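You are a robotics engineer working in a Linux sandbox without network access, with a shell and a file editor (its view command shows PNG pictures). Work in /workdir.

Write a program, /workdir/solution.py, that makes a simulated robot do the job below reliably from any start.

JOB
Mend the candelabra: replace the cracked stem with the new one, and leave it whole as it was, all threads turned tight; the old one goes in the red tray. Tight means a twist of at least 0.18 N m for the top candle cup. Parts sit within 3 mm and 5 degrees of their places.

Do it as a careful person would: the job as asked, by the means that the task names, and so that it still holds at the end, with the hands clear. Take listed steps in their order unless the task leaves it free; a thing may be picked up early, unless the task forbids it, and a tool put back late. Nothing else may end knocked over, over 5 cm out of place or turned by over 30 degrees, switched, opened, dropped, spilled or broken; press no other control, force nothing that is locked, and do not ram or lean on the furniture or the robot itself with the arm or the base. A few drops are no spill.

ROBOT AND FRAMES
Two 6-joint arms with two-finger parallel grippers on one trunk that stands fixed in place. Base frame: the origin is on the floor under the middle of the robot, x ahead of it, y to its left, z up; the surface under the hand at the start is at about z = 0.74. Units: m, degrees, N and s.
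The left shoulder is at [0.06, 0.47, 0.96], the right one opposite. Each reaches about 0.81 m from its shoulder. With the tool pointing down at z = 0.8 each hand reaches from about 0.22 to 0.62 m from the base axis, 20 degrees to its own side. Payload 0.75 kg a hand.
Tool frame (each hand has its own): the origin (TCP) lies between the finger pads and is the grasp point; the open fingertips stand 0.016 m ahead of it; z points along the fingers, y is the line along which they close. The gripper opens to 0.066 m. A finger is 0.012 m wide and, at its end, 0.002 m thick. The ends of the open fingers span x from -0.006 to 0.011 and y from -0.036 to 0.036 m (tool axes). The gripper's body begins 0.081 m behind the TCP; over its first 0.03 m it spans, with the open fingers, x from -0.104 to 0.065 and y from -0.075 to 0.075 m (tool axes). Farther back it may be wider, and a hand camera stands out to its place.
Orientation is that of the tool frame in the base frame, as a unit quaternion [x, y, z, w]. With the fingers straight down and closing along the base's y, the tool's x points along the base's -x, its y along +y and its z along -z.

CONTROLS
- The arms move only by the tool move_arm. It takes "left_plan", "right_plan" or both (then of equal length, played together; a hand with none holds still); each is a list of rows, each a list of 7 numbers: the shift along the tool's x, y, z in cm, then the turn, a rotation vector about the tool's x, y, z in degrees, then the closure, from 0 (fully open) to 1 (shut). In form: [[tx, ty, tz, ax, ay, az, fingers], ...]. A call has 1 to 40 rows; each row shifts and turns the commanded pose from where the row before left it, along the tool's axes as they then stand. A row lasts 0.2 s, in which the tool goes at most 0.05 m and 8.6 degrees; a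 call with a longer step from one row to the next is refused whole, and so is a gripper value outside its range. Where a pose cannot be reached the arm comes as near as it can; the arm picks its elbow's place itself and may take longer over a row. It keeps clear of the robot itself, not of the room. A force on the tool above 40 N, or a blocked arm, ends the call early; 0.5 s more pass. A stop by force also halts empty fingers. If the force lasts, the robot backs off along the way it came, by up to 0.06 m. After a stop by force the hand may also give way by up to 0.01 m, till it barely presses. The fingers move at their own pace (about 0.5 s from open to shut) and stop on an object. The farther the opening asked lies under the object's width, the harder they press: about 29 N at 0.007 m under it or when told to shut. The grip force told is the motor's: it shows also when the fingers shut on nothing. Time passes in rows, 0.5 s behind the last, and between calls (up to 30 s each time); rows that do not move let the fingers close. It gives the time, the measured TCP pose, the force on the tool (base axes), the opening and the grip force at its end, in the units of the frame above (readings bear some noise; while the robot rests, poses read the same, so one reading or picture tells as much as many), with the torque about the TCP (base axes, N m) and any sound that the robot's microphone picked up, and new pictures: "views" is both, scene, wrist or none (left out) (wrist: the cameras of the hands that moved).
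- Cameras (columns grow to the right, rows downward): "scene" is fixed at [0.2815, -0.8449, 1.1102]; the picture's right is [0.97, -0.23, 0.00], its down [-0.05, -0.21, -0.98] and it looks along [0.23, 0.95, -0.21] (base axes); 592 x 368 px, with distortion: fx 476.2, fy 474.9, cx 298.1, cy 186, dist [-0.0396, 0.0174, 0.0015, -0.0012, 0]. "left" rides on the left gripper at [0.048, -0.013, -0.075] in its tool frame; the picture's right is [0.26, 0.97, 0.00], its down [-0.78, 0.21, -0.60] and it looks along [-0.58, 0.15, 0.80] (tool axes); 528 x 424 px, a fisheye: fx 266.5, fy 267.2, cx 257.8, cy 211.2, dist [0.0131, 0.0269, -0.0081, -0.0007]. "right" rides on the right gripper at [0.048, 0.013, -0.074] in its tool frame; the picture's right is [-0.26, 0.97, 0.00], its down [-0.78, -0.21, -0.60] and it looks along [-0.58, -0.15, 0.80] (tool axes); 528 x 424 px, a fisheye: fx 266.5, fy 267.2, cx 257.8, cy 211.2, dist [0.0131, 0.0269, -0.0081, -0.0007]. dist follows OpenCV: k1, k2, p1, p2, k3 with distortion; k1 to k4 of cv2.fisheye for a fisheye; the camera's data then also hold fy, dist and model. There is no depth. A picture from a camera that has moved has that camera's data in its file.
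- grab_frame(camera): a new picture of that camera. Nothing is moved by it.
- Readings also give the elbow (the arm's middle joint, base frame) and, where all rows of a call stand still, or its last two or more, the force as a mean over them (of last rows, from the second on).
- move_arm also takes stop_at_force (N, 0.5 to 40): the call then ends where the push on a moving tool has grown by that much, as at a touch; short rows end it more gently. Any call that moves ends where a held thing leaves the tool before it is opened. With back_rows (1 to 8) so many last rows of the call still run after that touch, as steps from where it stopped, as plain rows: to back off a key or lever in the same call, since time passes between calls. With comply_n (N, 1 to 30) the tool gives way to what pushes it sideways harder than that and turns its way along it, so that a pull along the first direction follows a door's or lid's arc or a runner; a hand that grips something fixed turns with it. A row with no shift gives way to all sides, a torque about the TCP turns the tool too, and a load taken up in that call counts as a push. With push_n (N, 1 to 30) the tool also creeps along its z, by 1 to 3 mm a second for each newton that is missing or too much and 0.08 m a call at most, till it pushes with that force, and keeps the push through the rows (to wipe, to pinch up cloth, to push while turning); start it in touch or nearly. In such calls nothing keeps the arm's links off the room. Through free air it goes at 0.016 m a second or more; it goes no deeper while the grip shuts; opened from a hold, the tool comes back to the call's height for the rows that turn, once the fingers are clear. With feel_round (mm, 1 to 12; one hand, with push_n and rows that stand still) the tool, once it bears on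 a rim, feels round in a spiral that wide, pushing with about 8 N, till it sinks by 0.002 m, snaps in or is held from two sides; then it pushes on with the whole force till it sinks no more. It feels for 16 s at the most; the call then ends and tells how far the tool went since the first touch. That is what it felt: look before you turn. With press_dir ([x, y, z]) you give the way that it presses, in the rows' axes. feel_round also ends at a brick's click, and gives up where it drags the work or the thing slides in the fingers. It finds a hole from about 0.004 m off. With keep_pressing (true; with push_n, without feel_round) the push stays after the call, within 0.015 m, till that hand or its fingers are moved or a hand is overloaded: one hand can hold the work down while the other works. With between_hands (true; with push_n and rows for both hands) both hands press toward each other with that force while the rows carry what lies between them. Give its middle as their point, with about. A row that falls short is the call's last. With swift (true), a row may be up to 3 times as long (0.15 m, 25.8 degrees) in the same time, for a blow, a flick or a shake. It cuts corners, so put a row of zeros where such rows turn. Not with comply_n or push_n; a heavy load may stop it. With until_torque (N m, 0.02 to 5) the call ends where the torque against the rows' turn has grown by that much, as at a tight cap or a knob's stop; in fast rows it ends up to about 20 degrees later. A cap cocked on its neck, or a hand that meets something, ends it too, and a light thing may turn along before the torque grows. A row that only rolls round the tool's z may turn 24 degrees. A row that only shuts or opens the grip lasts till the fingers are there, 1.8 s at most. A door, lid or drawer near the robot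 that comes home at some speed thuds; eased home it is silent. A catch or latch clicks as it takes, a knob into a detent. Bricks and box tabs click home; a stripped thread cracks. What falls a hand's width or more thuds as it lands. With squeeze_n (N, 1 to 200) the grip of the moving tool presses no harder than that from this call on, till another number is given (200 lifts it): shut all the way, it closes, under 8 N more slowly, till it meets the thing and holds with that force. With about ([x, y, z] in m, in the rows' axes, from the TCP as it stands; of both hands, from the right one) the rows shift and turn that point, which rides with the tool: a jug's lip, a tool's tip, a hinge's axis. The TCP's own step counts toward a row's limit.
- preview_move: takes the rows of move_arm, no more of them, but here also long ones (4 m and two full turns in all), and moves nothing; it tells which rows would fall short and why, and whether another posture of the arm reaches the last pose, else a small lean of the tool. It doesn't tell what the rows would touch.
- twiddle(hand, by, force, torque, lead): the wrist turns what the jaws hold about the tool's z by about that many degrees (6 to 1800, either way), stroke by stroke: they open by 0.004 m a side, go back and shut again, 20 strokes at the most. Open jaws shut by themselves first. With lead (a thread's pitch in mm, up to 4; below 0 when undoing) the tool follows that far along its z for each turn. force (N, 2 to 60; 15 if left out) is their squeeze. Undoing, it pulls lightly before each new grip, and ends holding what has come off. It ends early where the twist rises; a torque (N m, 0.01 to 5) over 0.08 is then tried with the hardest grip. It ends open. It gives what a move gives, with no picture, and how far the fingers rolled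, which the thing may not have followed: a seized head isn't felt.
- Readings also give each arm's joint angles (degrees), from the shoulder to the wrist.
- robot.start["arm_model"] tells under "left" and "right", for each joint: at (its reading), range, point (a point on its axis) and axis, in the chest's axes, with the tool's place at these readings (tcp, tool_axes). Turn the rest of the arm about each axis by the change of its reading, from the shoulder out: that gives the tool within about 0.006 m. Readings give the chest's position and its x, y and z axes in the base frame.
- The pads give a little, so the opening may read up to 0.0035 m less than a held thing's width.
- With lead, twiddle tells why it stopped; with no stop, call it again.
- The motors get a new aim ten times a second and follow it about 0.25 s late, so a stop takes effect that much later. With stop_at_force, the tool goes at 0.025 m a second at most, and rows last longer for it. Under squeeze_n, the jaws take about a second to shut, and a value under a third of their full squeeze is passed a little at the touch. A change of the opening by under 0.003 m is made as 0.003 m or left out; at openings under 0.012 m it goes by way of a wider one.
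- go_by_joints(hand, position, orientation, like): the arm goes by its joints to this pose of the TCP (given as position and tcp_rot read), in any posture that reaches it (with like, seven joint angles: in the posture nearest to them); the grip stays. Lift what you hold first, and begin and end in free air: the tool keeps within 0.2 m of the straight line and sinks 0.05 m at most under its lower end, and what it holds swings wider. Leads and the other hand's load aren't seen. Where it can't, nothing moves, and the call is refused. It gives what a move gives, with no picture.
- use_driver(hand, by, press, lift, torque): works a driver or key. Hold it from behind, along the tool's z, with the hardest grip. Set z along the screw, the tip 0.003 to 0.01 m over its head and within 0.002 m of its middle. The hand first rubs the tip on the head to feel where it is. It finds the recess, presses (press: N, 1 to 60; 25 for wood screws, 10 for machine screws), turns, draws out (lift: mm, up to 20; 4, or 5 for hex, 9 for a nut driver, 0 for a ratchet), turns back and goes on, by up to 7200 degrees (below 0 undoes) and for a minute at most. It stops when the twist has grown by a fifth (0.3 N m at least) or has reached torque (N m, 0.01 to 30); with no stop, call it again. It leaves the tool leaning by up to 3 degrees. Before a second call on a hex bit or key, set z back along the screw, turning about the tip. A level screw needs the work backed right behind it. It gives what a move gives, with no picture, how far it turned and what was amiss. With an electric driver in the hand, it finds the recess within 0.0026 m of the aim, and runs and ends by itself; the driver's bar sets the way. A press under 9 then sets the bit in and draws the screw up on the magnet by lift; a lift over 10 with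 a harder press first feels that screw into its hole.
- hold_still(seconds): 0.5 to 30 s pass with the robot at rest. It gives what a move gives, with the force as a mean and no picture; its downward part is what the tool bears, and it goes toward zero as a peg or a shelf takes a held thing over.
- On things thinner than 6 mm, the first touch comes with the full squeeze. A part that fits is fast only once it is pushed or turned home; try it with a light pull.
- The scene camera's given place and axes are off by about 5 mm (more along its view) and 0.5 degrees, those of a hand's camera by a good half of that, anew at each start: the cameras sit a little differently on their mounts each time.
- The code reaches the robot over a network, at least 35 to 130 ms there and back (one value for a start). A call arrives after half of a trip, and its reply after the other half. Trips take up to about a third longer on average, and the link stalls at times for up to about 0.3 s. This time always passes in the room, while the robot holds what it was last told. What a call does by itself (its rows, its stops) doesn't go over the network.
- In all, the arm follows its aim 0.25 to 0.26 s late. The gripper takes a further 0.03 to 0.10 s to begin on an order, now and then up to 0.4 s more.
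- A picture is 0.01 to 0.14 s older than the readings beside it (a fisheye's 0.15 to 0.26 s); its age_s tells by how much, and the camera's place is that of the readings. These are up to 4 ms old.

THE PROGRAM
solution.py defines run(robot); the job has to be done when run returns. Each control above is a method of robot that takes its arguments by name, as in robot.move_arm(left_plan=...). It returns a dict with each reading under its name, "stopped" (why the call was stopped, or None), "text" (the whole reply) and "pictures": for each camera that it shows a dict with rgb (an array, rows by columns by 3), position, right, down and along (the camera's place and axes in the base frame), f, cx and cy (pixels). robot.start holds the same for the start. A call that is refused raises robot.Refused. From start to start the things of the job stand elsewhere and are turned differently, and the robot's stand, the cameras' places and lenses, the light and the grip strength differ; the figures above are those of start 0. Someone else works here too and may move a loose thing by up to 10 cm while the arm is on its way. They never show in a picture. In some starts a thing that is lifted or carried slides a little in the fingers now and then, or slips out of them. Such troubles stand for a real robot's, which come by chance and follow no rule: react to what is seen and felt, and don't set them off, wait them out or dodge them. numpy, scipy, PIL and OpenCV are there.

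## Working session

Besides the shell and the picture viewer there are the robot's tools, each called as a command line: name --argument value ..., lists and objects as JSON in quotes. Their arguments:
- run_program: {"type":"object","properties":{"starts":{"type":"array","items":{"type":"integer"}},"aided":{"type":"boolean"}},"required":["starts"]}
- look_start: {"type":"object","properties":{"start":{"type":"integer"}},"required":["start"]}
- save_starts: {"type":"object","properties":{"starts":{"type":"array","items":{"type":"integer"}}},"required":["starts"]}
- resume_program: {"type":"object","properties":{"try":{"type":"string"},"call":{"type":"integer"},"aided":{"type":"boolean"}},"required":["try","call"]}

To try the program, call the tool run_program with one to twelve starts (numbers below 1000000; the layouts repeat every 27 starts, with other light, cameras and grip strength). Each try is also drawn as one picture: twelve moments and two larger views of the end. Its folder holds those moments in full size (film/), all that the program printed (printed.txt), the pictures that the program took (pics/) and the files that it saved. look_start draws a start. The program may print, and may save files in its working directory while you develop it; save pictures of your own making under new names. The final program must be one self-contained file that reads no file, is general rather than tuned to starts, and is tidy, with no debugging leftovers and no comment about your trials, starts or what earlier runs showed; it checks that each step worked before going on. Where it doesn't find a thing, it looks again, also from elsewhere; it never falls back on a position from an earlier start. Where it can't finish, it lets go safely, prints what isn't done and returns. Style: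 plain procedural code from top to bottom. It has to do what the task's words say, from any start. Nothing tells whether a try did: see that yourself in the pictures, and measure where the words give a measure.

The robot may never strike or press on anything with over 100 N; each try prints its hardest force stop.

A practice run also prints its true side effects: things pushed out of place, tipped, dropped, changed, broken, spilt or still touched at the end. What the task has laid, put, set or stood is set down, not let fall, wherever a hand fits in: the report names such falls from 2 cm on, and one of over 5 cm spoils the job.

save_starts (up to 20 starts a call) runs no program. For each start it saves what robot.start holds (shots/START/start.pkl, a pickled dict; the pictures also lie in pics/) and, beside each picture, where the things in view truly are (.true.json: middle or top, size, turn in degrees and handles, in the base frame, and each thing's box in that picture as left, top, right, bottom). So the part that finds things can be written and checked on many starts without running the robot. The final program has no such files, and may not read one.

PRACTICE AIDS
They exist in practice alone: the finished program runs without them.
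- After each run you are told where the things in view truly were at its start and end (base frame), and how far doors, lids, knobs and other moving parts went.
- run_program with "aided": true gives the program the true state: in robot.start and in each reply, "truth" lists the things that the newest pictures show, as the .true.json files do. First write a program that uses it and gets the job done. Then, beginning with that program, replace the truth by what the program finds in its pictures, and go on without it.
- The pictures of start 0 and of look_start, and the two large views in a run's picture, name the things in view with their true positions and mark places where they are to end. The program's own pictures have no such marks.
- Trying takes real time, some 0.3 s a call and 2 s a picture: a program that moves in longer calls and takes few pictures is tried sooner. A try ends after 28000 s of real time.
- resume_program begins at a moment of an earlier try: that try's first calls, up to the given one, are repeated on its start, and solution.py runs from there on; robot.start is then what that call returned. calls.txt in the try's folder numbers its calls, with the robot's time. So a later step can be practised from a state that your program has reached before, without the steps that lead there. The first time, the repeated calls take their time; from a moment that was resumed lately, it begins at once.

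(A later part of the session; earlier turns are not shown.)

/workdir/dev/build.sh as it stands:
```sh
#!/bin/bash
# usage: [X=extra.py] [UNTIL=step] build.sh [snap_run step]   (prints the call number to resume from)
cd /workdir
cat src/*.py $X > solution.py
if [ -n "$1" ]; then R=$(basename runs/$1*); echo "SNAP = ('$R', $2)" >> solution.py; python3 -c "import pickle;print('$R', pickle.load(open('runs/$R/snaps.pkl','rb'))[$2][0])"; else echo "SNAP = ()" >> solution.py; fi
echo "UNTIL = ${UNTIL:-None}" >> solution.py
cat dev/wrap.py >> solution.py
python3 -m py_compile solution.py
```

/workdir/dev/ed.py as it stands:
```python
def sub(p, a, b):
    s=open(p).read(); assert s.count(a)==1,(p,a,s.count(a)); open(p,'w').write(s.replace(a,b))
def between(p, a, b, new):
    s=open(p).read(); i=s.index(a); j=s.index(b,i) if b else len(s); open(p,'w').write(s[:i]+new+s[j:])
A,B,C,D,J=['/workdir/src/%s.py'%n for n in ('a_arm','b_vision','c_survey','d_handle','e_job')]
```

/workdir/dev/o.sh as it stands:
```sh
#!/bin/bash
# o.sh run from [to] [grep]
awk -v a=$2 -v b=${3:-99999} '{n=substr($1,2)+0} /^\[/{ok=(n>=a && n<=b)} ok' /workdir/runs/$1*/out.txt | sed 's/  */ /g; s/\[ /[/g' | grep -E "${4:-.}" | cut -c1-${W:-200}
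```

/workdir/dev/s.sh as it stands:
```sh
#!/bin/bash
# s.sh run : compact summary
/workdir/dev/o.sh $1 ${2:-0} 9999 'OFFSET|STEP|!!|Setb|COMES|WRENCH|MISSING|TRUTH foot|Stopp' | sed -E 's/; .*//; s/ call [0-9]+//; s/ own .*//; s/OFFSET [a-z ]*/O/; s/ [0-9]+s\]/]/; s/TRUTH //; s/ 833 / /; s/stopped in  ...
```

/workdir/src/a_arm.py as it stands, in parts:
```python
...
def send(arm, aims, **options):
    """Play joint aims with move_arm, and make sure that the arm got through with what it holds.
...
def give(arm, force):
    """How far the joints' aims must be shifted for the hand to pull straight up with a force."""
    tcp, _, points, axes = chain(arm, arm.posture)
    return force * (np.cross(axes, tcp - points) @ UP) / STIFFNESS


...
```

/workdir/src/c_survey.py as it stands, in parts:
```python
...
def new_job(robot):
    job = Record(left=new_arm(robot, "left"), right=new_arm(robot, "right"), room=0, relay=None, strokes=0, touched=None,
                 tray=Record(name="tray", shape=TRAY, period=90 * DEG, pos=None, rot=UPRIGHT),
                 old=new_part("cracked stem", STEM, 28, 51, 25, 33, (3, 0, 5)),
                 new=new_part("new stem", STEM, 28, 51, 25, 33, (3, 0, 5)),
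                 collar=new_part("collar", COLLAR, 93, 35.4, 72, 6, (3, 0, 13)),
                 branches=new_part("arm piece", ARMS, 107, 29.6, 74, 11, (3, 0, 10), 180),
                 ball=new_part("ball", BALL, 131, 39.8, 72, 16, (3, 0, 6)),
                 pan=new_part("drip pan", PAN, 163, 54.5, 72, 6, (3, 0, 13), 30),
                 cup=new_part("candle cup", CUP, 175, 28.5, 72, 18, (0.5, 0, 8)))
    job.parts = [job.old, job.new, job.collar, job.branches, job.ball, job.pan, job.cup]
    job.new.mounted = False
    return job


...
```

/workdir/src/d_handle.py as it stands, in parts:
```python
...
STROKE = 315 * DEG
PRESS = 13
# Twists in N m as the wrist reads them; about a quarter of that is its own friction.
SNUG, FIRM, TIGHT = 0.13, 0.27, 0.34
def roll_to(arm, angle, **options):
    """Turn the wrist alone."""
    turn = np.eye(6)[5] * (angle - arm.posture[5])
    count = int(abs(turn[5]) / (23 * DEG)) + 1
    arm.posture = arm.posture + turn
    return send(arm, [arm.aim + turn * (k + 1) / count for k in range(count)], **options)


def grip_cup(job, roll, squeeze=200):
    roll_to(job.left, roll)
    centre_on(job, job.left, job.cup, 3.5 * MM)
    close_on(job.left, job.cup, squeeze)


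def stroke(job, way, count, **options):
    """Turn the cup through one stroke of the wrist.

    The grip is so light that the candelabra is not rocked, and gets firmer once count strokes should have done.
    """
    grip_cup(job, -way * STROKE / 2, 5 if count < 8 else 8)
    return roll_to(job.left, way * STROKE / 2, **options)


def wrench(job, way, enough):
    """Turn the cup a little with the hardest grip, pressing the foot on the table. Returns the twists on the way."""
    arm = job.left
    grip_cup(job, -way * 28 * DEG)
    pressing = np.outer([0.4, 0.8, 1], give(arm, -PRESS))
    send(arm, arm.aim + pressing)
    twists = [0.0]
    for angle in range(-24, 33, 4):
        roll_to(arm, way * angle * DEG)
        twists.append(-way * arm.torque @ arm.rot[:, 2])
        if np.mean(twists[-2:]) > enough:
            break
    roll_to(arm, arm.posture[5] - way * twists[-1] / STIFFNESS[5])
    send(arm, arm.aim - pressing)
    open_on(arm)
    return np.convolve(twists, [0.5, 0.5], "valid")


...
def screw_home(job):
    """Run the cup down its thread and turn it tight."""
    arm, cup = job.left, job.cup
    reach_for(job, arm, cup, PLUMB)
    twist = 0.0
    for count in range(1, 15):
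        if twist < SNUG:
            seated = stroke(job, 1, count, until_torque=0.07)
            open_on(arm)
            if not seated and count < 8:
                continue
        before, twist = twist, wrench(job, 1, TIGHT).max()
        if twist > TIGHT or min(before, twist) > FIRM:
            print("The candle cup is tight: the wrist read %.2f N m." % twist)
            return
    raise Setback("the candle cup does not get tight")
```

run_program --starts '[111,127,136,139,141,143,144,145,152,153]' --aided true

```text
start 111: the program ran to its end; ended at 951 s after 519 calls; force stops 0; side effects: none; picture: runs/036_start111/film.png
truly, at the start (base frame, m): candelabra foot middle [0.462, 0.057, 0.833], turned -29.0 degrees; new stem middle [0.461, 0.222, 0.773], turned -60.0 degrees; brass collar middle [0.462, 0.057, 0.84], turned -29.0 degrees; brass arm piece middle [0.462, 0.057, 0.87], turned -29.0 degrees; white china ball middle [0.462, 0.057, 0.887], turned -29.0 degrees; brass drip pan middle [0.462, 0.057, 0.909], turned -29.0 degrees; top candle cup middle [0.462, 0.057, 0.933], turned -29.0 degrees; cracked stem middle [0.462, 0.057, 0.8], turned -29.0 degrees; scrap tray top [0.424, -0.161, 0.744], turned -103.0 degrees; red tray middle [0.424, -0.161, 0.754], turned -103.0 degrees; cedar ring middle [0.335, 0.505, 0.79], turned -81.0 degrees; folded orange t-shirt middle [0.336, 0.51, 0.771], turned -89.0 degrees
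truly, at the end (base frame, m): candelabra foot middle [0.461, 0.056, 0.833], turned -32.0 degrees; new stem middle [0.46, 0.055, 0.8], turned -81.0 degrees; brass collar middle [0.461, 0.055, 0.84], turned -33.0 degrees; brass arm piece middle [0.461, 0.056, 0.87], turned -32.0 degrees; white china ball middle [0.461, 0.056, 0.887], turned -33.0 degrees; brass drip pan middle [0.461, 0.055, 0.909], turned -32.0 degrees; top candle cup middle [0.461, 0.056, 0.933], turned 98.0 degrees; cracked stem middle [0.427, -0.159, 0.776], turned -57.0 degrees; scrap tray top [0.424, -0.16, 0.744], turned -103.0 degrees; brush middle [0.37, -0.435, 0.784], turned -88.0 degrees; red tray middle [0.424, -0.16, 0.754], turned -103.0 degrees; folded grey shorts middle [0.336, -0.432, 0.763], turned -89.0 degrees; cedar block middle [0.295, -0.435, 0.779], turned -73.0 degrees; green t-shirt middle [0.57, -0.401, 0.776], its own corners (two of the hem, then the upper outer ends) [[0.491, -0.405, 0.745], [0.563, -0.397, 0.745], [0.619, -0.499, 0.745], [0.515, -0.324, 0.745]], the middle of its top edge [0.654, -0.424, 0.749], 21% lying open; folded black shorts middle [0.323, -0.442, 0.747], turned -91.0 degrees; white tray middle [0.567, -0.41, 0.765], turned -90.0 degrees
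The candle cup is tight: the wrist read 0.38 N m.
The candelabra is mended.
 real 1512 s cpu 103

start 127: the program ran to its end; ended at 906 s after 487 calls; force stops 0; side effects: none; picture: runs/036_start127/film.png
truly, at the start (base frame, m): candelabra foot middle [0.482, 0.105, 0.833], turned 12.0 degrees; new stem middle [0.512, 0.32, 0.773], turned -77.0 degrees; brass collar middle [0.482, 0.105, 0.84], turned 12.0 degrees; brass arm piece middle [0.482, 0.105, 0.87], turned 12.0 degrees; white china ball middle [0.482, 0.105, 0.887], turned 12.0 degrees; brass drip pan middle [0.482, 0.105, 0.909], turned 12.0 degrees; top candle cup middle [0.482, 0.105, 0.933], turned 12.0 degrees; cracked stem middle [0.482, 0.105, 0.8], turned 12.0 degrees; scrap tray top [0.456, -0.059, 0.744], turned -89.0 degrees; red tray middle [0.456, -0.059, 0.754], turned -89.0 degrees; cedar block middle [0.295, -0.335, 0.779], turned -73.0 degrees; brush middle [0.37, -0.335, 0.784], turned -88.0 degrees; folded grey shorts middle [0.336, -0.332, 0.763], turned -89.0 degrees; folded black shorts middle [0.323, -0.342, 0.747], turned -91.0 degrees
truly, at the end (base frame, m): candelabra foot middle [0.483, 0.103, 0.833], turned 2.0 degrees; new stem middle [0.482, 0.102, 0.8], turned -115.0 degrees; brass collar middle [0.483, 0.103, 0.84], turned 2.0 degrees; brass arm piece middle [0.483, 0.103, 0.87], turned 2.0 degrees; white china ball middle [0.483, 0.103, 0.887], turned 1.0 degrees; brass drip pan middle [0.483, 0.103, 0.909], turned 2.0 degrees; top candle cup middle [0.483, 0.103, 0.933], turned -152.0 degrees; cracked stem middle [0.46, -0.058, 0.776], turned -20.0 degrees; scrap tray top [0.456, -0.059, 0.744], turned -89.0 degrees; brush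 middle [0.37, -0.335, 0.784], turned -88.0 degrees; folded grey shorts middle [0.336, -0.332, 0.763], turned -89.0 degrees; green t-shirt middle [0.57, -0.301, 0.776], its own corners (two of the hem, then the upper outer ends) [[0.491, -0.305, 0.745], [0.563, -0.297, 0.745], [0.619, -0.399, 0.745], [0.515, -0.224, 0.745]], the middle of its top edge [0.654, -0.324, 0.749], 21% lying open; folded black shorts middle [0.323, -0.342, 0.747], turned -91.0 degrees; white tray middle [0.567, -0.31, 0.765], turned -90.0 degrees; red tray middle [0.456, -0.059, 0.754], turned -89.0 degrees; cedar ring middle [0.335, 0.605, 0.79], turned -81.0 degrees
The candle cup is tight: the wrist read 0.38 N m.
The candelabra is mended.
 real 1457 s cpu 108

start 136: the program ran to its end; ended at 904 s after 472 calls; force stops 0; side effects: none; picture: runs/036_start136/film.png
truly, at the start (base frame, m): candelabra foot middle [0.434, 0.086, 0.833], turned -5.0 degrees; new stem middle [0.514, 0.266, 0.773], turned -85.0 degrees; brass collar middle [0.434, 0.086, 0.84], turned -5.0 degrees; brass arm piece middle [0.434, 0.086, 0.87], turned -5.0 degrees; white china ball middle [0.434, 0.086, 0.887], turned -5.0 degrees; brass drip pan middle [0.434, 0.086, 0.909], turned -5.0 degrees; top candle cup middle [0.434, 0.086, 0.933], turned -5.0 degrees; cracked stem middle [0.434, 0.086, 0.8], turned -5.0 degrees; scrap tray top [0.49, -0.119, 0.744], turned -76.0 degrees; red tray middle [0.49, -0.119, 0.754], turned -76.0 degrees; cedar ring middle [0.335, 0.555, 0.79], turned -81.0 degrees; cedar block middle [0.295, -0.385, 0.779], turned -73.0 degrees; brush middle [0.37, -0.385, 0.784], turned -88.0 degrees; folded grey shorts middle [0.336, -0.382, 0.763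], turned -89.0 degrees; folded orange t-shirt middle [0.336, 0.56, 0.771], turned -89.0 degrees; folded black shorts middle [0.323, -0.392, 0.747], turned -91.0 degrees
truly, at the end (base frame, m): candelabra foot middle [0.436, 0.086, 0.833], turned -5.0 degrees; new stem middle [0.437, 0.086, 0.8], turned -101.0 degrees; brass collar middle [0.436, 0.086, 0.84], turned -1.0 degrees; brass arm piece middle [0.436, 0.086, 0.87], turned -5.0 degrees; white china ball middle [0.436, 0.086, 0.887], turned -1.0 degrees; brass drip pan middle [0.437, 0.086, 0.909], turned -3.0 degrees; top candle cup middle [0.436, 0.086, 0.933], turned -126.0 degrees; cracked stem middle [0.494, -0.118, 0.776], turned -34.0 degrees; scrap tray top [0.49, -0.119, 0.744], turned -76.0 degrees; brush middle [0.37, -0.385, 0.784], turned -88.0 degrees; folded grey shorts middle [0.336, -0.382, 0.763], turned -89.0 degrees; green t-shirt middle [0.57, -0.351, 0.776], its own corners (two of the hem, then the upper outer ends) [[0.491, -0.355, 0.745], [0.563, -0.347, 0.745], [0.619, -0.449, 0.745], [0.515, -0.274, 0.745]], the middle of its top edge [0.654, -0.374, 0.749], 21% lying open; folded black shorts middle [0.323, -0.392, 0.747], turned -91.0 degrees; white tray middle [0.567, -0.36, 0.765], turned -90.0 degrees; red tray middle [0.49, -0.119, 0.754], turned -76.0 degrees; cedar ring middle [0.335, 0.555, 0.79], turned -81.0 degrees
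The candle cup is tight: the wrist read 0.40 N m.
The candelabra is mended.
 real 1434 s cpu 117

start 139: the program ran to its end; ended at 896 s after 473 calls; force stops 0; side effects: none; picture: runs/036_start139/film.png
truly, at the start (base frame, m): candelabra foot middle [0.44, 0.162, 0.833], turned -6.0 degrees; new stem middle [0.555, 0.346, 0.773], turned -91.0 degrees; brass collar middle [0.44, 0.162, 0.84], turned -6.0 degrees; brass arm piece middle [0.44, 0.162, 0.87], turned -6.0 degrees; white china ball middle [0.44, 0.162, 0.887], turned -6.0 degrees; brass drip pan middle [0.44, 0.162, 0.909], turned -6.0 degrees; top candle cup middle [0.44, 0.162, 0.933], turned -6.0 degrees; cracked stem middle [0.44, 0.162, 0.8], turned -6.0 degrees; scrap tray top [0.496, -0.069, 0.744], turned -90.0 degrees; red tray middle [0.496, -0.069, 0.754], turned -90.0 degrees; cedar block middle [0.345, -0.335, 0.779], turned -73.0 degrees; folded grey shorts middle [0.386, -0.332, 0.763], turned -89.0 degrees; brush middle [0.42, -0.335, 0.784], turned -88.0 degrees; folded black shorts middle [0.373, -0.342, 0.747], turned -91.0 degrees
truly, at the end (base frame, m): candelabra foot middle [0.441, 0.162, 0.833], turned -7.0 degrees; new stem middle [0.442, 0.162, 0.8], turned -116.0 degrees; brass collar middle [0.441, 0.162, 0.84], turned -7.0 degrees; brass arm piece middle [0.442, 0.162, 0.87], turned -7.0 degrees; white china ball middle [0.442, 0.161, 0.887], turned -7.0 degrees; brass drip pan middle [0.442, 0.162, 0.909], turned -7.0 degrees; top candle cup middle [0.441, 0.162, 0.933], turned -106.0 degrees; cracked stem middle [0.499, -0.067, 0.776], turned -36.0 degrees; scrap tray top [0.496, -0.069, 0.744], turned -90.0 degrees; brush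 middle [0.42, -0.335, 0.784], turned -88.0 degrees; cedar block middle [0.345, -0.335, 0.779], turned -73.0 degrees; folded grey shorts middle [0.386, -0.332, 0.763], turned -89.0 degrees; folded black shorts middle [0.373, -0.342, 0.747], turned -91.0 degrees; green t-shirt middle [0.62, -0.301, 0.776], its own corners (two of the hem, then the upper outer ends) [[0.541, -0.305, 0.745], [0.613, -0.297, 0.745], [0.669, -0.399, 0.745], [0.565, -0.224, 0.745]], the middle of its top edge [0.704, -0.324, 0.749], 21% lying open; white tray middle [0.617, -0.31, 0.765], turned -90.0 degrees; red tray middle [0.496, -0.069, 0.754], turned -90.0 degrees
The candle cup is tight: the wrist read 0.38 N m.
The candelabra is mended.
 real 1439 s cpu 128

start 141: the program ran to its end; ended at 944 s after 502 calls; force stops 0; side effects: none; picture: runs/036_start141/film.png
truly, at the start (base frame, m): candelabra foot middle [0.449, 0.09, 0.833], turned 45.0 degrees; new stem middle [0.496, 0.255, 0.773], turned -120.0 degrees; brass collar middle [0.449, 0.09, 0.84], turned 45.0 degrees; brass arm piece middle [0.449, 0.09, 0.87], turned 45.0 degrees; white china ball middle [0.449, 0.09, 0.887], turned 45.0 degrees; brass drip pan middle [0.449, 0.09, 0.909], turned 45.0 degrees; top candle cup middle [0.449, 0.09, 0.933], turned 45.0 degrees; cracked stem middle [0.449, 0.09, 0.8], turned 45.0 degrees; scrap tray top [0.511, -0.171, 0.744], turned -92.0 degrees; red tray middle [0.511, -0.171, 0.754], turned -92.0 degrees; cedar ring middle [0.335, 0.505, 0.79], turned -81.0 degrees; cedar block middle [0.295, -0.435, 0.779], turned -73.0 degrees; folded orange t-shirt middle [0.336, 0.51, 0.771], turned -89.0 degrees; folded grey shorts middle [0.336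, -0.432, 0.763], turned -89.0 degrees; brush middle [0.37, -0.435, 0.784], turned -88.0 degrees
truly, at the end (base frame, m): candelabra foot middle [0.451, 0.088, 0.833], turned 42.0 degrees; new stem middle [0.451, 0.088, 0.8], turned -142.0 degrees; brass collar middle [0.451, 0.088, 0.84], turned 43.0 degrees; brass arm piece middle [0.451, 0.089, 0.87], turned 42.0 degrees; white china ball middle [0.451, 0.088, 0.887], turned 42.0 degrees; brass drip pan middle [0.451, 0.088, 0.909], turned 42.0 degrees; top candle cup middle [0.451, 0.088, 0.933], turned 170.0 degrees; cracked stem middle [0.514, -0.17, 0.776], turned 15.0 degrees; scrap tray top [0.511, -0.171, 0.744], turned -92.0 degrees; brush middle [0.37, -0.435, 0.784], turned -88.0 degrees; folded grey shorts middle [0.336, -0.432, 0.763], turned -89.0 degrees; red tray middle [0.511, -0.171, 0.754], turned -92.0 degrees; green t-shirt middle [0.57, -0.401, 0.776], its own corners (two of the hem, then the upper outer ends) [[0.491, -0.405, 0.745], [0.563, -0.397, 0.745], [0.619, -0.499, 0.745], [0.515, -0.324, 0.745]], the middle of its top edge [0.654, -0.424, 0.749], 21% lying open; folded black shorts middle [0.323, -0.442, 0.747], turned -91.0 degrees; cedar ring middle [0.335, 0.505, 0.79], turned -81.0 degrees; white tray middle [0.567, -0.41, 0.765], turned -90.0 degrees
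The candle cup is tight: the wrist read 0.37 N m.
The candelabra is mended.
 real 1479 s cpu 114

start 143: the program ran to its end; ended at 915 s after 481 calls; force stops 0; side effects: none; picture: runs/036_start143/film.png
truly, at the start (base frame, m): candelabra foot middle [0.408, 0.072, 0.833], turned -73.0 degrees; new stem middle [0.509, 0.304, 0.773], turned -64.0 degrees; brass collar middle [0.408, 0.072, 0.84], turned -73.0 degrees; brass arm piece middle [0.408, 0.072, 0.87], turned -73.0 degrees; white china ball middle [0.408, 0.072, 0.887], turned -73.0 degrees; brass drip pan middle [0.408, 0.072, 0.909], turned -73.0 degrees; top candle cup middle [0.408, 0.072, 0.933], turned -73.0 degrees; cracked stem middle [0.408, 0.072, 0.8], turned -73.0 degrees; scrap tray top [0.474, -0.101, 0.744], turned -95.0 degrees; red tray middle [0.474, -0.101, 0.754], turned -95.0 degrees; cedar block middle [0.295, -0.385, 0.779], turned -73.0 degrees; brush middle [0.37, -0.385, 0.784], turned -88.0 degrees; folded grey shorts middle [0.336, -0.382, 0.763], turned -89.0 degrees; folded black shorts middle [0.323, -0.392, 0.747], turned -91.0 degrees
truly, at the end (base frame, m): candelabra foot middle [0.409, 0.072, 0.833], turned -75.0 degrees; new stem middle [0.409, 0.071, 0.8], turned -92.0 degrees; brass collar middle [0.409, 0.071, 0.84], turned -74.0 degrees; brass arm piece middle [0.409, 0.071, 0.87], turned -75.0 degrees; white china ball middle [0.409, 0.072, 0.887], turned -74.0 degrees; brass drip pan middle [0.409, 0.071, 0.909], turned -76.0 degrees; top candle cup middle [0.409, 0.072, 0.933], turned 176.0 degrees; cracked stem middle [0.479, -0.099, 0.776], turned -99.0 degrees; scrap tray top [0.474, -0.101, 0.744], turned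 -95.0 degrees; brush middle [0.37, -0.385, 0.784], turned -88.0 degrees; folded grey shorts middle [0.336, -0.382, 0.763], turned -89.0 degrees; green t-shirt middle [0.57, -0.351, 0.776], its own corners (two of the hem, then the upper outer ends) [[0.491, -0.355, 0.745], [0.563, -0.347, 0.745], [0.619, -0.449, 0.745], [0.515, -0.274, 0.745]], the middle of its top edge [0.654, -0.374, 0.749], 21% lying open; folded black shorts middle [0.323, -0.392, 0.747], turned -91.0 degrees; white tray middle [0.567, -0.36, 0.765], turned -90.0 degrees; red tray middle [0.474, -0.101, 0.754], turned -95.0 degrees; cedar ring middle [0.335, 0.555, 0.79], turned -81.0 degrees
The candle cup is tight: the wrist read 0.35 N m.
The candelabra is mended.
 real 1458 s cpu 104

start 144: the program ran to its end; ended at 1049 s after 567 calls; force stops 0; side effects: none; picture: runs/036_start144/film.png
truly, at the start (base frame, m): candelabra foot middle [0.493, 0.131, 0.833], turned -9.0 degrees; new stem middle [0.484, 0.275, 0.773], turned -109.0 degrees; brass collar middle [0.493, 0.131, 0.84], turned -9.0 degrees; brass arm piece middle [0.493, 0.131, 0.87], turned -9.0 degrees; white china ball middle [0.493, 0.131, 0.887], turned -9.0 degrees; brass drip pan middle [0.493, 0.131, 0.909], turned -9.0 degrees; top candle cup middle [0.493, 0.131, 0.933], turned -9.0 degrees; cracked stem middle [0.493, 0.131, 0.8], turned -9.0 degrees; scrap tray top [0.449, -0.097, 0.744], turned -85.0 degrees; red tray middle [0.449, -0.097, 0.754], turned -85.0 degrees; cedar block middle [0.295, -0.385, 0.779], turned -73.0 degrees; brush middle [0.37, -0.385, 0.784], turned -88.0 degrees; folded grey shorts middle [0.336, -0.382, 0.763], turned -89.0 degrees; folded black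 shorts middle [0.323, -0.392, 0.747], turned -91.0 degrees; cedar ring middle [0.335, 0.555, 0.79], turned -81.0 degrees
truly, at the end (base frame, m): candelabra foot middle [0.504, 0.13, 0.833], turned -58.0 degrees; new stem middle [0.504, 0.13, 0.8], turned -164.0 degrees; brass collar middle [0.504, 0.129, 0.84], turned -58.0 degrees; brass arm piece middle [0.503, 0.13, 0.87], turned -58.0 degrees; white china ball middle [0.504, 0.13, 0.887], turned -57.0 degrees; brass drip pan middle [0.504, 0.13, 0.909], turned -57.0 degrees; top candle cup middle [0.504, 0.13, 0.933], turned 70.0 degrees; cracked stem middle [0.452, -0.095, 0.776], turned -33.0 degrees; scrap tray top [0.449, -0.097, 0.744], turned -85.0 degrees; brush middle [0.37, -0.385, 0.784], turned -88.0 degrees; folded grey shorts middle [0.336, -0.382, 0.763], turned -89.0 degrees; green t-shirt middle [0.57, -0.351, 0.776], its own corners (two of the hem, then the upper outer ends) [[0.491, -0.355, 0.745], [0.563, -0.347, 0.745], [0.619, -0.449, 0.745], [0.515, -0.274, 0.745]], the middle of its top edge [0.654, -0.374, 0.749], 21% lying open; folded black shorts middle [0.323, -0.392, 0.747], turned -91.0 degrees; white tray middle [0.567, -0.36, 0.765], turned -90.0 degrees; red tray middle [0.449, -0.097, 0.754], turned -85.0 degrees; cedar ring middle [0.335, 0.555, 0.79], turned -81.0 degrees
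Setback: the cracked stem slipped out.
The candle cup is tight: the wrist read 0.39 N m.
The candelabra is mended.
 real 1656 s cpu 120

start 145: the program ran to its end; ended at 1099 s after 550 calls; force stops 0; side effects: none; picture: runs/036_start145/film.png
truly, at the start (base frame, m): candelabra foot middle [0.42, 0.086, 0.833], turned 59.0 degrees; new stem middle [0.552, 0.37, 0.773], turned -81.0 degrees; brass collar middle [0.42, 0.086, 0.84], turned 59.0 degrees; brass arm piece middle [0.42, 0.086, 0.87], turned 59.0 degrees; white china ball middle [0.42, 0.086, 0.887], turned 59.0 degrees; brass drip pan middle [0.42, 0.086, 0.909], turned 59.0 degrees; top candle cup middle [0.42, 0.086, 0.933], turned 59.0 degrees; cracked stem middle [0.42, 0.086, 0.8], turned 59.0 degrees; scrap tray top [0.565, -0.077, 0.744], turned -87.0 degrees; cedar block middle [0.345, -0.335, 0.779], turned -73.0 degrees; folded grey shorts middle [0.386, -0.332, 0.763], turned -89.0 degrees; brush middle [0.42, -0.335, 0.784], turned -88.0 degrees; folded black shorts middle [0.373, -0.342, 0.747], turned -91.0 degrees; red tray middle [0.565, -0.077, 0.754], turned -87.0 degrees
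truly, at the end (base frame, m): candelabra foot middle [0.426, 0.085, 0.833], turned 46.0 degrees; new stem middle [0.427, 0.085, 0.8], turned -158.0 degrees; brass collar middle [0.426, 0.085, 0.84], turned 45.0 degrees; brass arm piece middle [0.426, 0.084, 0.87], turned 46.0 degrees; white china ball middle [0.426, 0.084, 0.887], turned 48.0 degrees; brass drip pan middle [0.426, 0.084, 0.909], turned 48.0 degrees; top candle cup middle [0.426, 0.085, 0.933], turned -100.0 degrees; cracked stem middle [0.566, -0.075, 0.776], turned 31.0 degrees; scrap tray top [0.565, -0.077, 0.744], turned -87.0 degrees; brush middle [0.42, -0.335, 0.784], turned -88.0 degrees; cedar block middle [0.345, -0.335, 0.779], turned -73.0 degrees; folded grey shorts middle [0.386, -0.332, 0.763], turned -89.0 degrees; folded black shorts middle [0.373, -0.342, 0.747], turned -91.0 degrees; green t-shirt middle [0.62, -0.301, 0.776], its own corners (two of the hem, then the upper outer ends) [[0.541, -0.305, 0.745], [0.613, -0.297, 0.745], [0.669, -0.399, 0.745], [0.565, -0.224, 0.745]], the middle of its top edge [0.704, -0.324, 0.749], 21% lying open; white tray middle [0.617, -0.31, 0.765], turned -90.0 degrees; red tray middle [0.565, -0.077, 0.754], turned -87.0 degrees
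Setback: the cracked stem is not where it was.
The candle cup is tight: the wrist read 0.37 N m.
The candelabra is mended.
 real 1655 s cpu 150

start 152: the program ran to its end; ended at 911 s after 486 calls; force stops 0; side effects: none; picture: runs/036_start152/film.png
truly, at the start (base frame, m): candelabra foot middle [0.375, 0.349, 0.833], turned 20.0 degrees; new stem middle [0.526, 0.379, 0.773], turned -99.0 degrees; brass collar middle [0.375, 0.349, 0.84], turned 20.0 degrees; brass arm piece middle [0.375, 0.349, 0.87], turned 20.0 degrees; white china ball middle [0.375, 0.349, 0.887], turned 20.0 degrees; brass drip pan middle [0.375, 0.349, 0.909], turned 20.0 degrees; top candle cup middle [0.375, 0.349, 0.933], turned 20.0 degrees; cracked stem middle [0.375, 0.349, 0.8], turned 20.0 degrees; scrap tray top [0.556, 0.003, 0.744], turned -65.0 degrees; brush middle [0.42, -0.285, 0.784], turned -88.0 degrees; cedar block middle [0.345, -0.285, 0.779], turned -73.0 degrees; folded grey shorts middle [0.386, -0.282, 0.763], turned -89.0 degrees; folded black shorts middle [0.373, -0.292, 0.747], turned -91.0 degrees; green t-shirt middle [0.62, -0.251, 0.776], its own corners (two of the hem, then the upper outer ends) [[0.541, -0.255, 0.745], [0.613, -0.247, 0.745], [0.669, -0.349, 0.745], [0.565, -0.174, 0.745]], the middle of its top edge [0.704, -0.274, 0.749], 21% lying open; white tray middle [0.617, -0.26, 0.765], turned -90.0 degrees
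truly, at the end (base frame, m): candelabra foot middle [0.376, 0.349, 0.833], turned 19.0 degrees; new stem middle [0.376, 0.348, 0.8], turned -105.0 degrees; brass collar middle [0.376, 0.349, 0.84], turned 20.0 degrees; brass arm piece middle [0.376, 0.349, 0.87], turned 19.0 degrees; white china ball middle [0.376, 0.349, 0.887], turned 18.0 degrees; brass drip pan middle [0.375, 0.349, 0.909], turned 19.0 degrees; top candle cup middle [0.376, 0.349, 0.933], turned -86.0 degrees; cracked stem middle [0.558, 0.005, 0.776], turned -22.0 degrees; scrap tray top [0.556, 0.003, 0.744], turned -65.0 degrees; brush middle [0.42, -0.285, 0.784], turned -88.0 degrees; cedar block middle [0.345, -0.285, 0.779], turned -73.0 degrees; folded grey shorts middle [0.386, -0.282, 0.763], turned -89.0 degrees; folded black shorts middle [0.373, -0.292, 0.747], turned -91.0 degrees; green t-shirt middle [0.62, -0.251, 0.776], its own corners (two of the hem, then the upper outer ends) [[0.541, -0.255, 0.745], [0.613, -0.247, 0.745], [0.669, -0.349, 0.745], [0.565, -0.174, 0.745]], the middle of its top edge [0.704, -0.274, 0.749], 21% lying open; white tray middle [0.617, -0.26, 0.765], turned -90.0 degrees
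The candle cup is tight: the wrist read 0.40 N m.
The candelabra is mended.
 real 1495 s cpu 113

start 153: the program ran to its end; ended at 922 s after 498 calls; force stops 0; side effects: none; picture: runs/036_start153/film.png
truly, at the start (base frame, m): candelabra foot middle [0.458, 0.089, 0.833], turned 4.0 degrees; new stem middle [0.447, 0.295, 0.773], turned -61.0 degrees; brass collar middle [0.458, 0.089, 0.84], turned 4.0 degrees; brass arm piece middle [0.458, 0.089, 0.87], turned 4.0 degrees; white china ball middle [0.458, 0.089, 0.887], turned 4.0 degrees; brass drip pan middle [0.458, 0.089, 0.909], turned 4.0 degrees; top candle cup middle [0.458, 0.089, 0.933], turned 4.0 degrees; cracked stem middle [0.458, 0.089, 0.8], turned 4.0 degrees; scrap tray top [0.43, -0.106, 0.744], turned -116.0 degrees; red tray middle [0.43, -0.106, 0.754], turned -116.0 degrees; cedar ring middle [0.335, 0.555, 0.79], turned -81.0 degrees; folded orange t-shirt middle [0.336, 0.56, 0.771], turned -89.0 degrees; folded red t-shirt middle [0.335, 0.552, 0.75], turned -91.0 degrees; cedar block middle [0.295, -0.385, 0.779], turned -73.0 degrees; blue shorts middle [0.571, 0.53, 0.775], its own corners (two of the hem, then the upper outer ends) [[0.522, 0.546, 0.745], [0.564, 0.43, 0.745], [0.605, 0.478, 0.745], [0.602, 0.523, 0.745]], the middle of its top edge [0.665, 0.559, 0.749], 26% lying open; brush middle [0.37, -0.385, 0.784], turned -88.0 degrees
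truly, at the end (base frame, m): candelabra foot middle [0.462, 0.09, 0.833], turned 0.0 degrees; new stem middle [0.461, 0.091, 0.8], turned -93.0 degrees; brass collar middle [0.461, 0.091, 0.84], turned -2.0 degrees; brass arm piece middle [0.461, 0.09, 0.87], turned 0.0 degrees; white china ball middle [0.462, 0.09, 0.887], turned -4.0 degrees; brass drip pan middle [0.461, 0.09, 0.909], turned 0.0 degrees; top candle cup middle [0.462, 0.09, 0.933], turned -149.0 degrees; cracked stem middle [0.431, -0.106, 0.776], turned -27.0 degrees; scrap tray top [0.43, -0.106, 0.744], turned -116.0 degrees; brush middle [0.37, -0.385, 0.784], turned -88.0 degrees; folded grey shorts middle [0.336, -0.382, 0.763], turned -89.0 degrees; cedar block middle [0.295, -0.385, 0.779], turned -73.0 degrees; green t-shirt middle [0.57, -0.351, 0.776], its own corners (two of the hem, then the upper outer ends) [[0.491, -0.355, 0.745], [0.563, -0.347, 0.745], [0.619, -0.449, 0.745], [0.515, -0.274, 0.745]], the middle of its top edge [0.654, -0.374, 0.749], 21% lying open; folded black shorts middle [0.323, -0.392, 0.747], turned -91.0 degrees; white tray middle [0.567, -0.36, 0.765], turned -90.0 degrees; red tray middle [0.43, -0.106, 0.754], turned -116.0 degrees
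The candle cup is tight: the wrist read 0.34 N m.
The candelabra is mended.
 real 1483 s cpu 111
```

```bash
cd /workdir; python3 dev/walk.py 036 | sort -k3 -n; for s in 144 145 127; do echo == $s; dev/s.sh 036_start$s | grep -E 'foot|Setb' | cut -c1-900; done
```

```text
036_start152  r 338 n 7 tcp-cup [-0.6  0.3] sd [0.5 0.2] look(-157)-look(0) [ 2.8 -0.2] walk [ 0.  -0.1]
036_start139  r 490 n 7 tcp-cup [-0.8  0.6] sd [0.4 0.3] look(-157)-look(0) [2.9 0.1] walk [0.2 0.3]
036_start145  r 524 n 7 tcp-cup [-0.1  0.3] sd [0.5 0.5] look(-157)-look(0) [2.7 0.2] walk [5.1 5.1]
036_start143  r 533 n 7 tcp-cup [-0.6  0.2] sd [0.5 0.3] look(-157)-look(0) [ 1.8 -0. ] walk [ 0.7 -0.4]
036_start141  r 542 n 7 tcp-cup [-0.8  0.2] sd [0.3 0.6] look(-157)-look(0) [2.8 0.3] walk [ 0.8 -0.2]
036_start136  r 545 n 7 tcp-cup [-0.9  0.2] sd [0.3 0.2] look(-157)-look(0) [ 0.1 -0.8] walk [ 0.1 -0.2]
036_start144  r 552 n 8 tcp-cup [-0.4  0.5] sd [0.6 0.4] look(-157)-look(0) [2.3 0.3] walk [8.4 4.7]
036_start127  r 555 n 8 tcp-cup [-0.5 -0.1] sd [0.5 0.3] look(-157)-look(0) [2.5 0. ] walk [ 1.2 -4.5]
036_start153  r 558 n 7 tcp-cup [-0.4  0.3] sd [0.4 0.5] look(-157)-look(0) [ 3.1 -0.1] walk [0.2 1.5]
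036_start111  r 575 n 7 tcp-cup [-1.   0.3] sd [0.3 0.6] look(-157)-look(0) [2.3 0.2] walk [-1.1 -1. ]
== 144
[91] STEP 2 put_aside ['candle cup'] [94] foot 493 131 y-8 t0 [110] COMES False [118] COMES True 
[200] STEP 7 discard ['cracked stem'] [204] !! None ["left hand out of reach, approached as far as the arm can: row 13 (row 13: the arm can't take that pose from this posture [213] !!  the held thing left the tool Setback: the cracked stem slipped out. 
[406] STEP 12 mount ['drip pan'] [418] O[-2.6 -1. -8. ] across 1.4 [424] O[-4.3 -5.5 6.4] across -0.1 [431] foot 493 131 y-9 t0 
[487] STEP 14 tighten ['candle cup'] [489] foot 494 131 y-8 t0 [499] foot 494 131 y-9 t0 [515] foot 504 129 y-24 t0 [529] foot 504 129 y-25 t0 [534] foot 505 130 y-25 t0 [538] !!  the torque grew by the amount asked [542] foot 504 130 y-58 t0 [559] WRENCH [0.07 0.14 0.14 0.17 0.18 0.2 0.24 0.27 0.32 0.39] 
== 145
[27] STEP 1 loosen ['candle cup'] [56] WRENCH [0.06 0.12 0.11 0.11 0.1 0.07 0.08 0.08 0.06 0.04 0.05 0.06 0.05 0.07 0.07] [70] foot 420 86 y60 t0 
[194] STEP 7 discard ['cracked stem'] Setback: the cracked stem is not where it was. 
[471] STEP 14 tighten ['candle cup'] [486] foot 421 86 y60 t0 [493] foot 421 86 y59 t0 [500] foot 426 85 y51 t0 [506] foot 427 85 y51 t0 [511] foot 427 86 y50 t0 [516] foot 428 86 y50 t0 [519] !!  the torque grew by the amount asked [523] foot 426 85 y46 t0 [542] WRENCH [0.07 0.13 0.14 0.16 0.14 0.15 0.21 0.22 0.25 0.28 0.32 0.37] 
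== 127
[411] STEP 14 tighten ['candle cup'] [413] foot 485 106 y10 t0 [424] foot 486 107 y9 t0 [434] foot 487 107 y9 t0 [450] foot 487 107 y8 t0 [452] !!  the held thing left the tool [456] foot 483 103 y2 t0 [460] !!  the torque grew by the amount asked [479] WRENCH [0.07 0.17 0.19 0.22 0.26 0.29 0.33 0.38] 
```

```bash
cd /workdir && W=150 dev/o.sh 036_start144 503 546 | grep -v 'brass1 ' | sed -E 's/ tilt.*sc/ sc/; s/ sup.*//; s/; .*//' | cut -c1-110; echo; W=150 dev/o.sh 036_start145 492 501 | grep -v 'brass1 ' | sed -E 's/ tilt.*sc/ sc/; s/ sup.*//; s/; .*//' | cut -c1-110; echo;  W=150 dev/o.sh 036_start127 449 464 | grep -v 'brass1 ' | sed -E 's/ tilt.*sc/ sc/; s/ sup.*//; s/; .*//' | cut -c1-110
```

```text
[503 934s] roll -158.31 lag -0.49 [496. 132.1 950.8] F [1.8 -1.9 0.8] Tr 0.00 gap 44.9
[504 934s] TRUTH cup 494 131 938 y-167 t0
[504 934s] fit#408 l brass3 [496.6 130.7 924.2] sc 0.79
[505 937s] gap l 0 -> 28.4 [495.4 131.9 949.9]
[506 942s] roll 155.77 lag 0.43 [495.5 131.8 950.2] F [-7.4 5.7 0.1] Tr 0.03 gap 28.6
[507 944s] gap l 44.5 -> 44.4 [495.6 131.9 950.2]
[508 947s] roll -158.25 lag -0.54 [497.2 130.6 955.1] F [2.5 -2.8 1.2] Tr -0.00 gap 44.4
[509 947s] TRUTH cup 494 131 937 y-120 t0
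[509 947s] fit#411 l brass3 [496.5 130.3 922.7] sc 0.82
[510 949s] mv l 1 [497.3 130.5 948.5] err [1.2 -0.3 -0.2] q [0. 94. -158.] F [-3. 2.3 -2.1] gap 44.4
[511 951s] gap l 0 -> 28.8 [497.5 129.5 949.2]
[512 957s] roll 155.58 lag 0.61 [502.2 134.4 949.9] F [4.9 -2.3 0.2] Tr 0.03 gap 26.6
[513 959s] gap l 44.5 -> 44.7 [503.3 134.7 950. ]
[514 963s] roll -158.14 lag -0.67 [498.2 130.1 950.3] F [2.2 -2.2 0.5] Tr 0.01 gap 44.7
[515 963s] TRUTH foot 504 129 833 y-24 t0
[515 963s] fit#414 l brass3 [504.5 132. 917.7] sc 0.61
[515 963s] fit#415 l brass3 [505.1 131.4 918.3] sc 0.54
[516 964s] mv l 1 [505.3 131. 945.7] err [1.4 -1.2 2.1] q [0. 94. -158.] F [0.5 -0.5 -0.3] gap 44.7
[517 965s] mv l 1 [504.3 132.1 944.5] err [0.3 -0.1 0.9] q [0. 94. -158.] F [0.4 -0.6 -0.1] gap 44.7
[518 968s] gap l 0 -> 29.0 [504.8 131.2 946. ]
[519 974s] roll 155.78 lag 0.41 [504.4 131.1 946.5] F [-1.5 0.1 -0.1] Tr 0.05 gap 28.6
[520 975s] gap l 44.5 -> 44.7 [504.7 131. 946.5]
[521 978s] roll -158.22 lag -0.59 [504.3 131.6 945. ] F [4.4 -3.3 1.1] Tr -0.00 gap 44.7
[522 978s] TRUTH collar 504 128 840 y-23 t0
[522 978s] fit#418 l brass3 [505.7 128.9 920. ] sc 0.67
[522 978s] fit#419 l brass3 [505.4 129.8 925.1] sc 0.30
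[523 980s] mv l 1 [506.1 128.6 950.2] err [1. -0.4 4.1] q [0. 94. -158.] F [0.5 0.3 0.4] gap 44.7
[524 981s] mv l 1 [505.4 129.4 948.4] err [0.3 0.3 2.4] q [0. 94. -158.] F [-3.2 1.9 -1.5] gap 44.7
[525 983s] gap l 0 -> 29.5 [506.1 128.5 948.4]
[526 988s] roll 155.77 lag 0.42 [507. 130.2 946.9] F [-3.8 3.8 -0.3] Tr 0.00 gap 29.3
[527 989s] gap l 44.5 -> 44.2 [507.3 129.9 946.8]
[528 993s] roll -157.91 lag -0.91 [506.7 130.8 944.7] F [3.4 -3.3 1.2] Tr 0.01 gap 44.2
[529 993s] TRUTH foot 504 129 833 y-25 t0
[529 993s] fit#422 l brass3 [506.4 129.6 919.1] sc 0.67
[529 993s] fit#423 l brass3 [505.5 130.2 922.9] sc 0.29
[530 995s] gap l 0 -> 28.8 [505.6 129.6 947.3]
[531 1001s] roll 155.69 lag 0.5 [506.3 130.4 946.5] F [-2.7 4. -6.4] Tr 0.03 gap 28.6
[532 1003s] gap l 44.5 -> 44.7 [506.5 130.4 946.4]
[533 1007s] roll -158.11 lag -0.7 [506.3 130. 948.4] F [-2.3 1.9 0. ] Tr 0.00 gap 44.7
[534 1007s] TRUTH foot 505 130 833 y-25 t0
[534 1007s] fit#426 l brass3 [506. 129.8 917.1] sc 0.69
[534 1007s] fit#427 l brass3 [505.3 130.4 921.6] sc 0.31
[535 1008s] mv l 1 [505.9 130. 938.4] err [0.7 0.3 -4.7] q [0. 93. -159.] F [-2.1 2. -1.8] gap 44.7
[536 1010s] mv l 1 [506.6 129.8 940.1] err [1.4 0.1 -3. ] q [0. 93. -159.] F [5.4 -5.1 1.6] gap 44.7
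[537 1011s] gap l 0 -> 26.6 [506. 129.8 936.8]
[538 1013s] !! stopped in row 4 (left hand): the torque grew by the amount asked
[539 1014s] ANCHOR l go_by_joints moved [-0.01 -0.01 0.08 0.03 -0.11 -0.23]
[539 1014s] roll -89.13 lag 0.23 [504.5 130.6 937. ] F [3.6 -4. 3.5] Tr 0.03 gap 26.8
[540 1016s] gap l 44.5 -> 44.9 [504.4 130.6 936.9]
[541 1017s] roll -29.42 lag 0.36 [504.2 130.8 935.5] F [3.1 -2.3 1.3] Tr 0.04 gap 44.9
[542 1017s] TRUTH foot 504 130 833 y-58 t0
[542 1017s] fit#430 l brass3 [503.8 131.4 917.8] sc 0.77
[543 1019s] mv l 1 [503.3 131.5 939.5] err [-0.8 0.3 -4.2] q [0. 93. -29.] F [0.3 -0.2 -1.2] gap 44.9
[544 1020s] mv l 1 [504.5 130.6 945.4] err [0.2 -0.7 1.6] q [0. 94. -29.] F [3.9 -2.2 0.5] gap 44.9
[545 1021s] gap l 0 -> 28.4 [504.6 131.1 945.2]

[492 995s] roll -159.73 lag -0.4 [418.8 88.1 954.3] F [0.6 0.4 0.6] Tr 0.02 gap 44.3
[493 995s] TRUTH foot 421 86 833 y59 t0
[493 995s] fit#357 l brass3 [418.8 87.5 923.7] sc 0.86
[494 997s] mv l 1 [420. 87.2 951. ] err [0.9 -0. 1.3] q [-0. 85. -160.] F [1.7 -1.8 0.7] gap 44.3
[495 998s] mv l 1 [419.1 88. 951. ] err [0.4 0.1 1.3] q [-0. 85. -160.] F [-2.2 1.8 -0.6] gap 44.3
[496 1001s] gap l 0 -> 29.6 [418.8 87.3 951.3]
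[497 1006s] roll 154.18 lag 0.68 [423.4 89.5 951.3] F [2.3 -1.6 0. ] Tr -0.01 gap 27.9
[498 1007s] gap l 44.5 -> 44.9 [420.4 87.8 951.6]
[499 1010s] roll -159.65 lag -0.49 [419.2 87.7 951.6] F [2.9 -3.5 1.6] Tr 0.01 gap 44.9
[500 1010s] TRUTH foot 426 85 833 y51 t0
[500 1010s] fit#360 l brass3 [424.1 86.5 922.7] sc 0.84
[501 1012s] mv l 1 [424.9 87.3 947.9] err [0.8 0.5 -0.8] q [-0. 85. -160.] F [0.1 0.2 -0.8] gap 44.9

[449 856s] roll -156.83 lag -0.6 [479.7 107.3 946.6] F [-3.7 2.6 -2.1] Tr 0.02 gap 44.2
[450 856s] TRUTH foot 487 107 833 y8 t0
[450 856s] fit#356 l brass3 [480.9 106.7 919.1] sc 0.82
[451 858s] gap l 0 -> 29.0 [480.6 106.6 945.7]
[452 863s] !! stopped in row 12 (left hand): the held thing left the tool
[453 864s] ANCHOR l go_by_joints moved [0.01 -0.04 0.09 0. -0.04 0. ]
[453 864s] roll 108.22 lag -0.0 [483. 108.2 945.2] F [-3.5 4. 0.1] Tr -0.04 gap 27.1
[454 865s] gap l 44.5 -> 44.9 [483.7 107.6 944.2]
[455 868s] roll -156.91 lag -0.42 [482.9 107.5 944. ] F [4.1 -3.5 1.4] Tr 0.04 gap 44.9
[456 868s] TRUTH foot 483 103 833 y2 t0
[456 868s] fit#359 l brass3 [477.5 102. 915.3] sc 0.77
[457 869s] mv l 1 [476.3 102.9 936.9] err [-0.8 0.4 -4.4] q [1. 89. -157.] F [-3.7 2.7 -2. ] gap 44.9
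[458 870s] mv l 1 [477.8 101.5 938.7] err [0.7 -1. -2.6] q [1. 89. -157.] F [4.3 -3.4 1. ] gap 44.9
[459 872s] gap l 0 -> 27.1 [476.7 102.5 937.3]
[460 873s] !! stopped in row 2 (left hand): the torque grew by the amount asked
[461 874s] ANCHOR l go_by_joints moved [-0.01 0. 0.07 0.01 -0.14 -0.19]
[461 874s] roll -152.42 lag 0.19 [477.2 101.9 935.9] F [3.6 -3.8 4.4] Tr 0.02 gap 26.7
[462 875s] gap l 44.5 -> 44.6 [477.5 101.6 934.9]
[463 876s] roll -28.32 lag 0.49 [476.9 102. 935.1] F [2. -2.3 1.1] Tr 0.04 gap 44.6
[464 876s] TRUTH cup 483 103 933 y-127 t0
[464 876s] fit#362 l brass3 [474.9 103.9 917.8] sc 0.70
```

```bash
cd /workdir && python3 - <<'EOF'
exec(open('dev/ed.py').read())
sub(C, '(0.5, 0, 8)', '(1.3, 0, 8)')
between(D, 'def stroke(', 'def wrench(', '''def stroke(job, way, count, **options):
    """Turn the cup through one stroke of the wrist. Returns whether a torque limit among the options ended it.

    The grip is so light that the candelabra is not rocked, and gets firmer once count strokes should have done.
    On the way down the thread the hand pushes off its joints' friction, so as not to lift the foot.
    """
    arm = job.left
    grip_cup(job, -way * STROKE / 2, 5 if count < 9 else 8)
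    following = give(arm, -FOLLOW * (way > 0))
    send(arm, [arm.aim + following])
    if roll_to(arm, way * STROKE / 2, **options):
        return True
    return send(arm, [arm.aim - following])


''')
sub(D, 'PRESS = 13\n', 'FOLLOW, PRESS = 8, 13  # downward pushes of the motors, in N\n')
sub(D, 'if not seated and count < 8:', 'if not seated and count < 7:')
EOF
dev/build.sh
```

```text
(no output)
```

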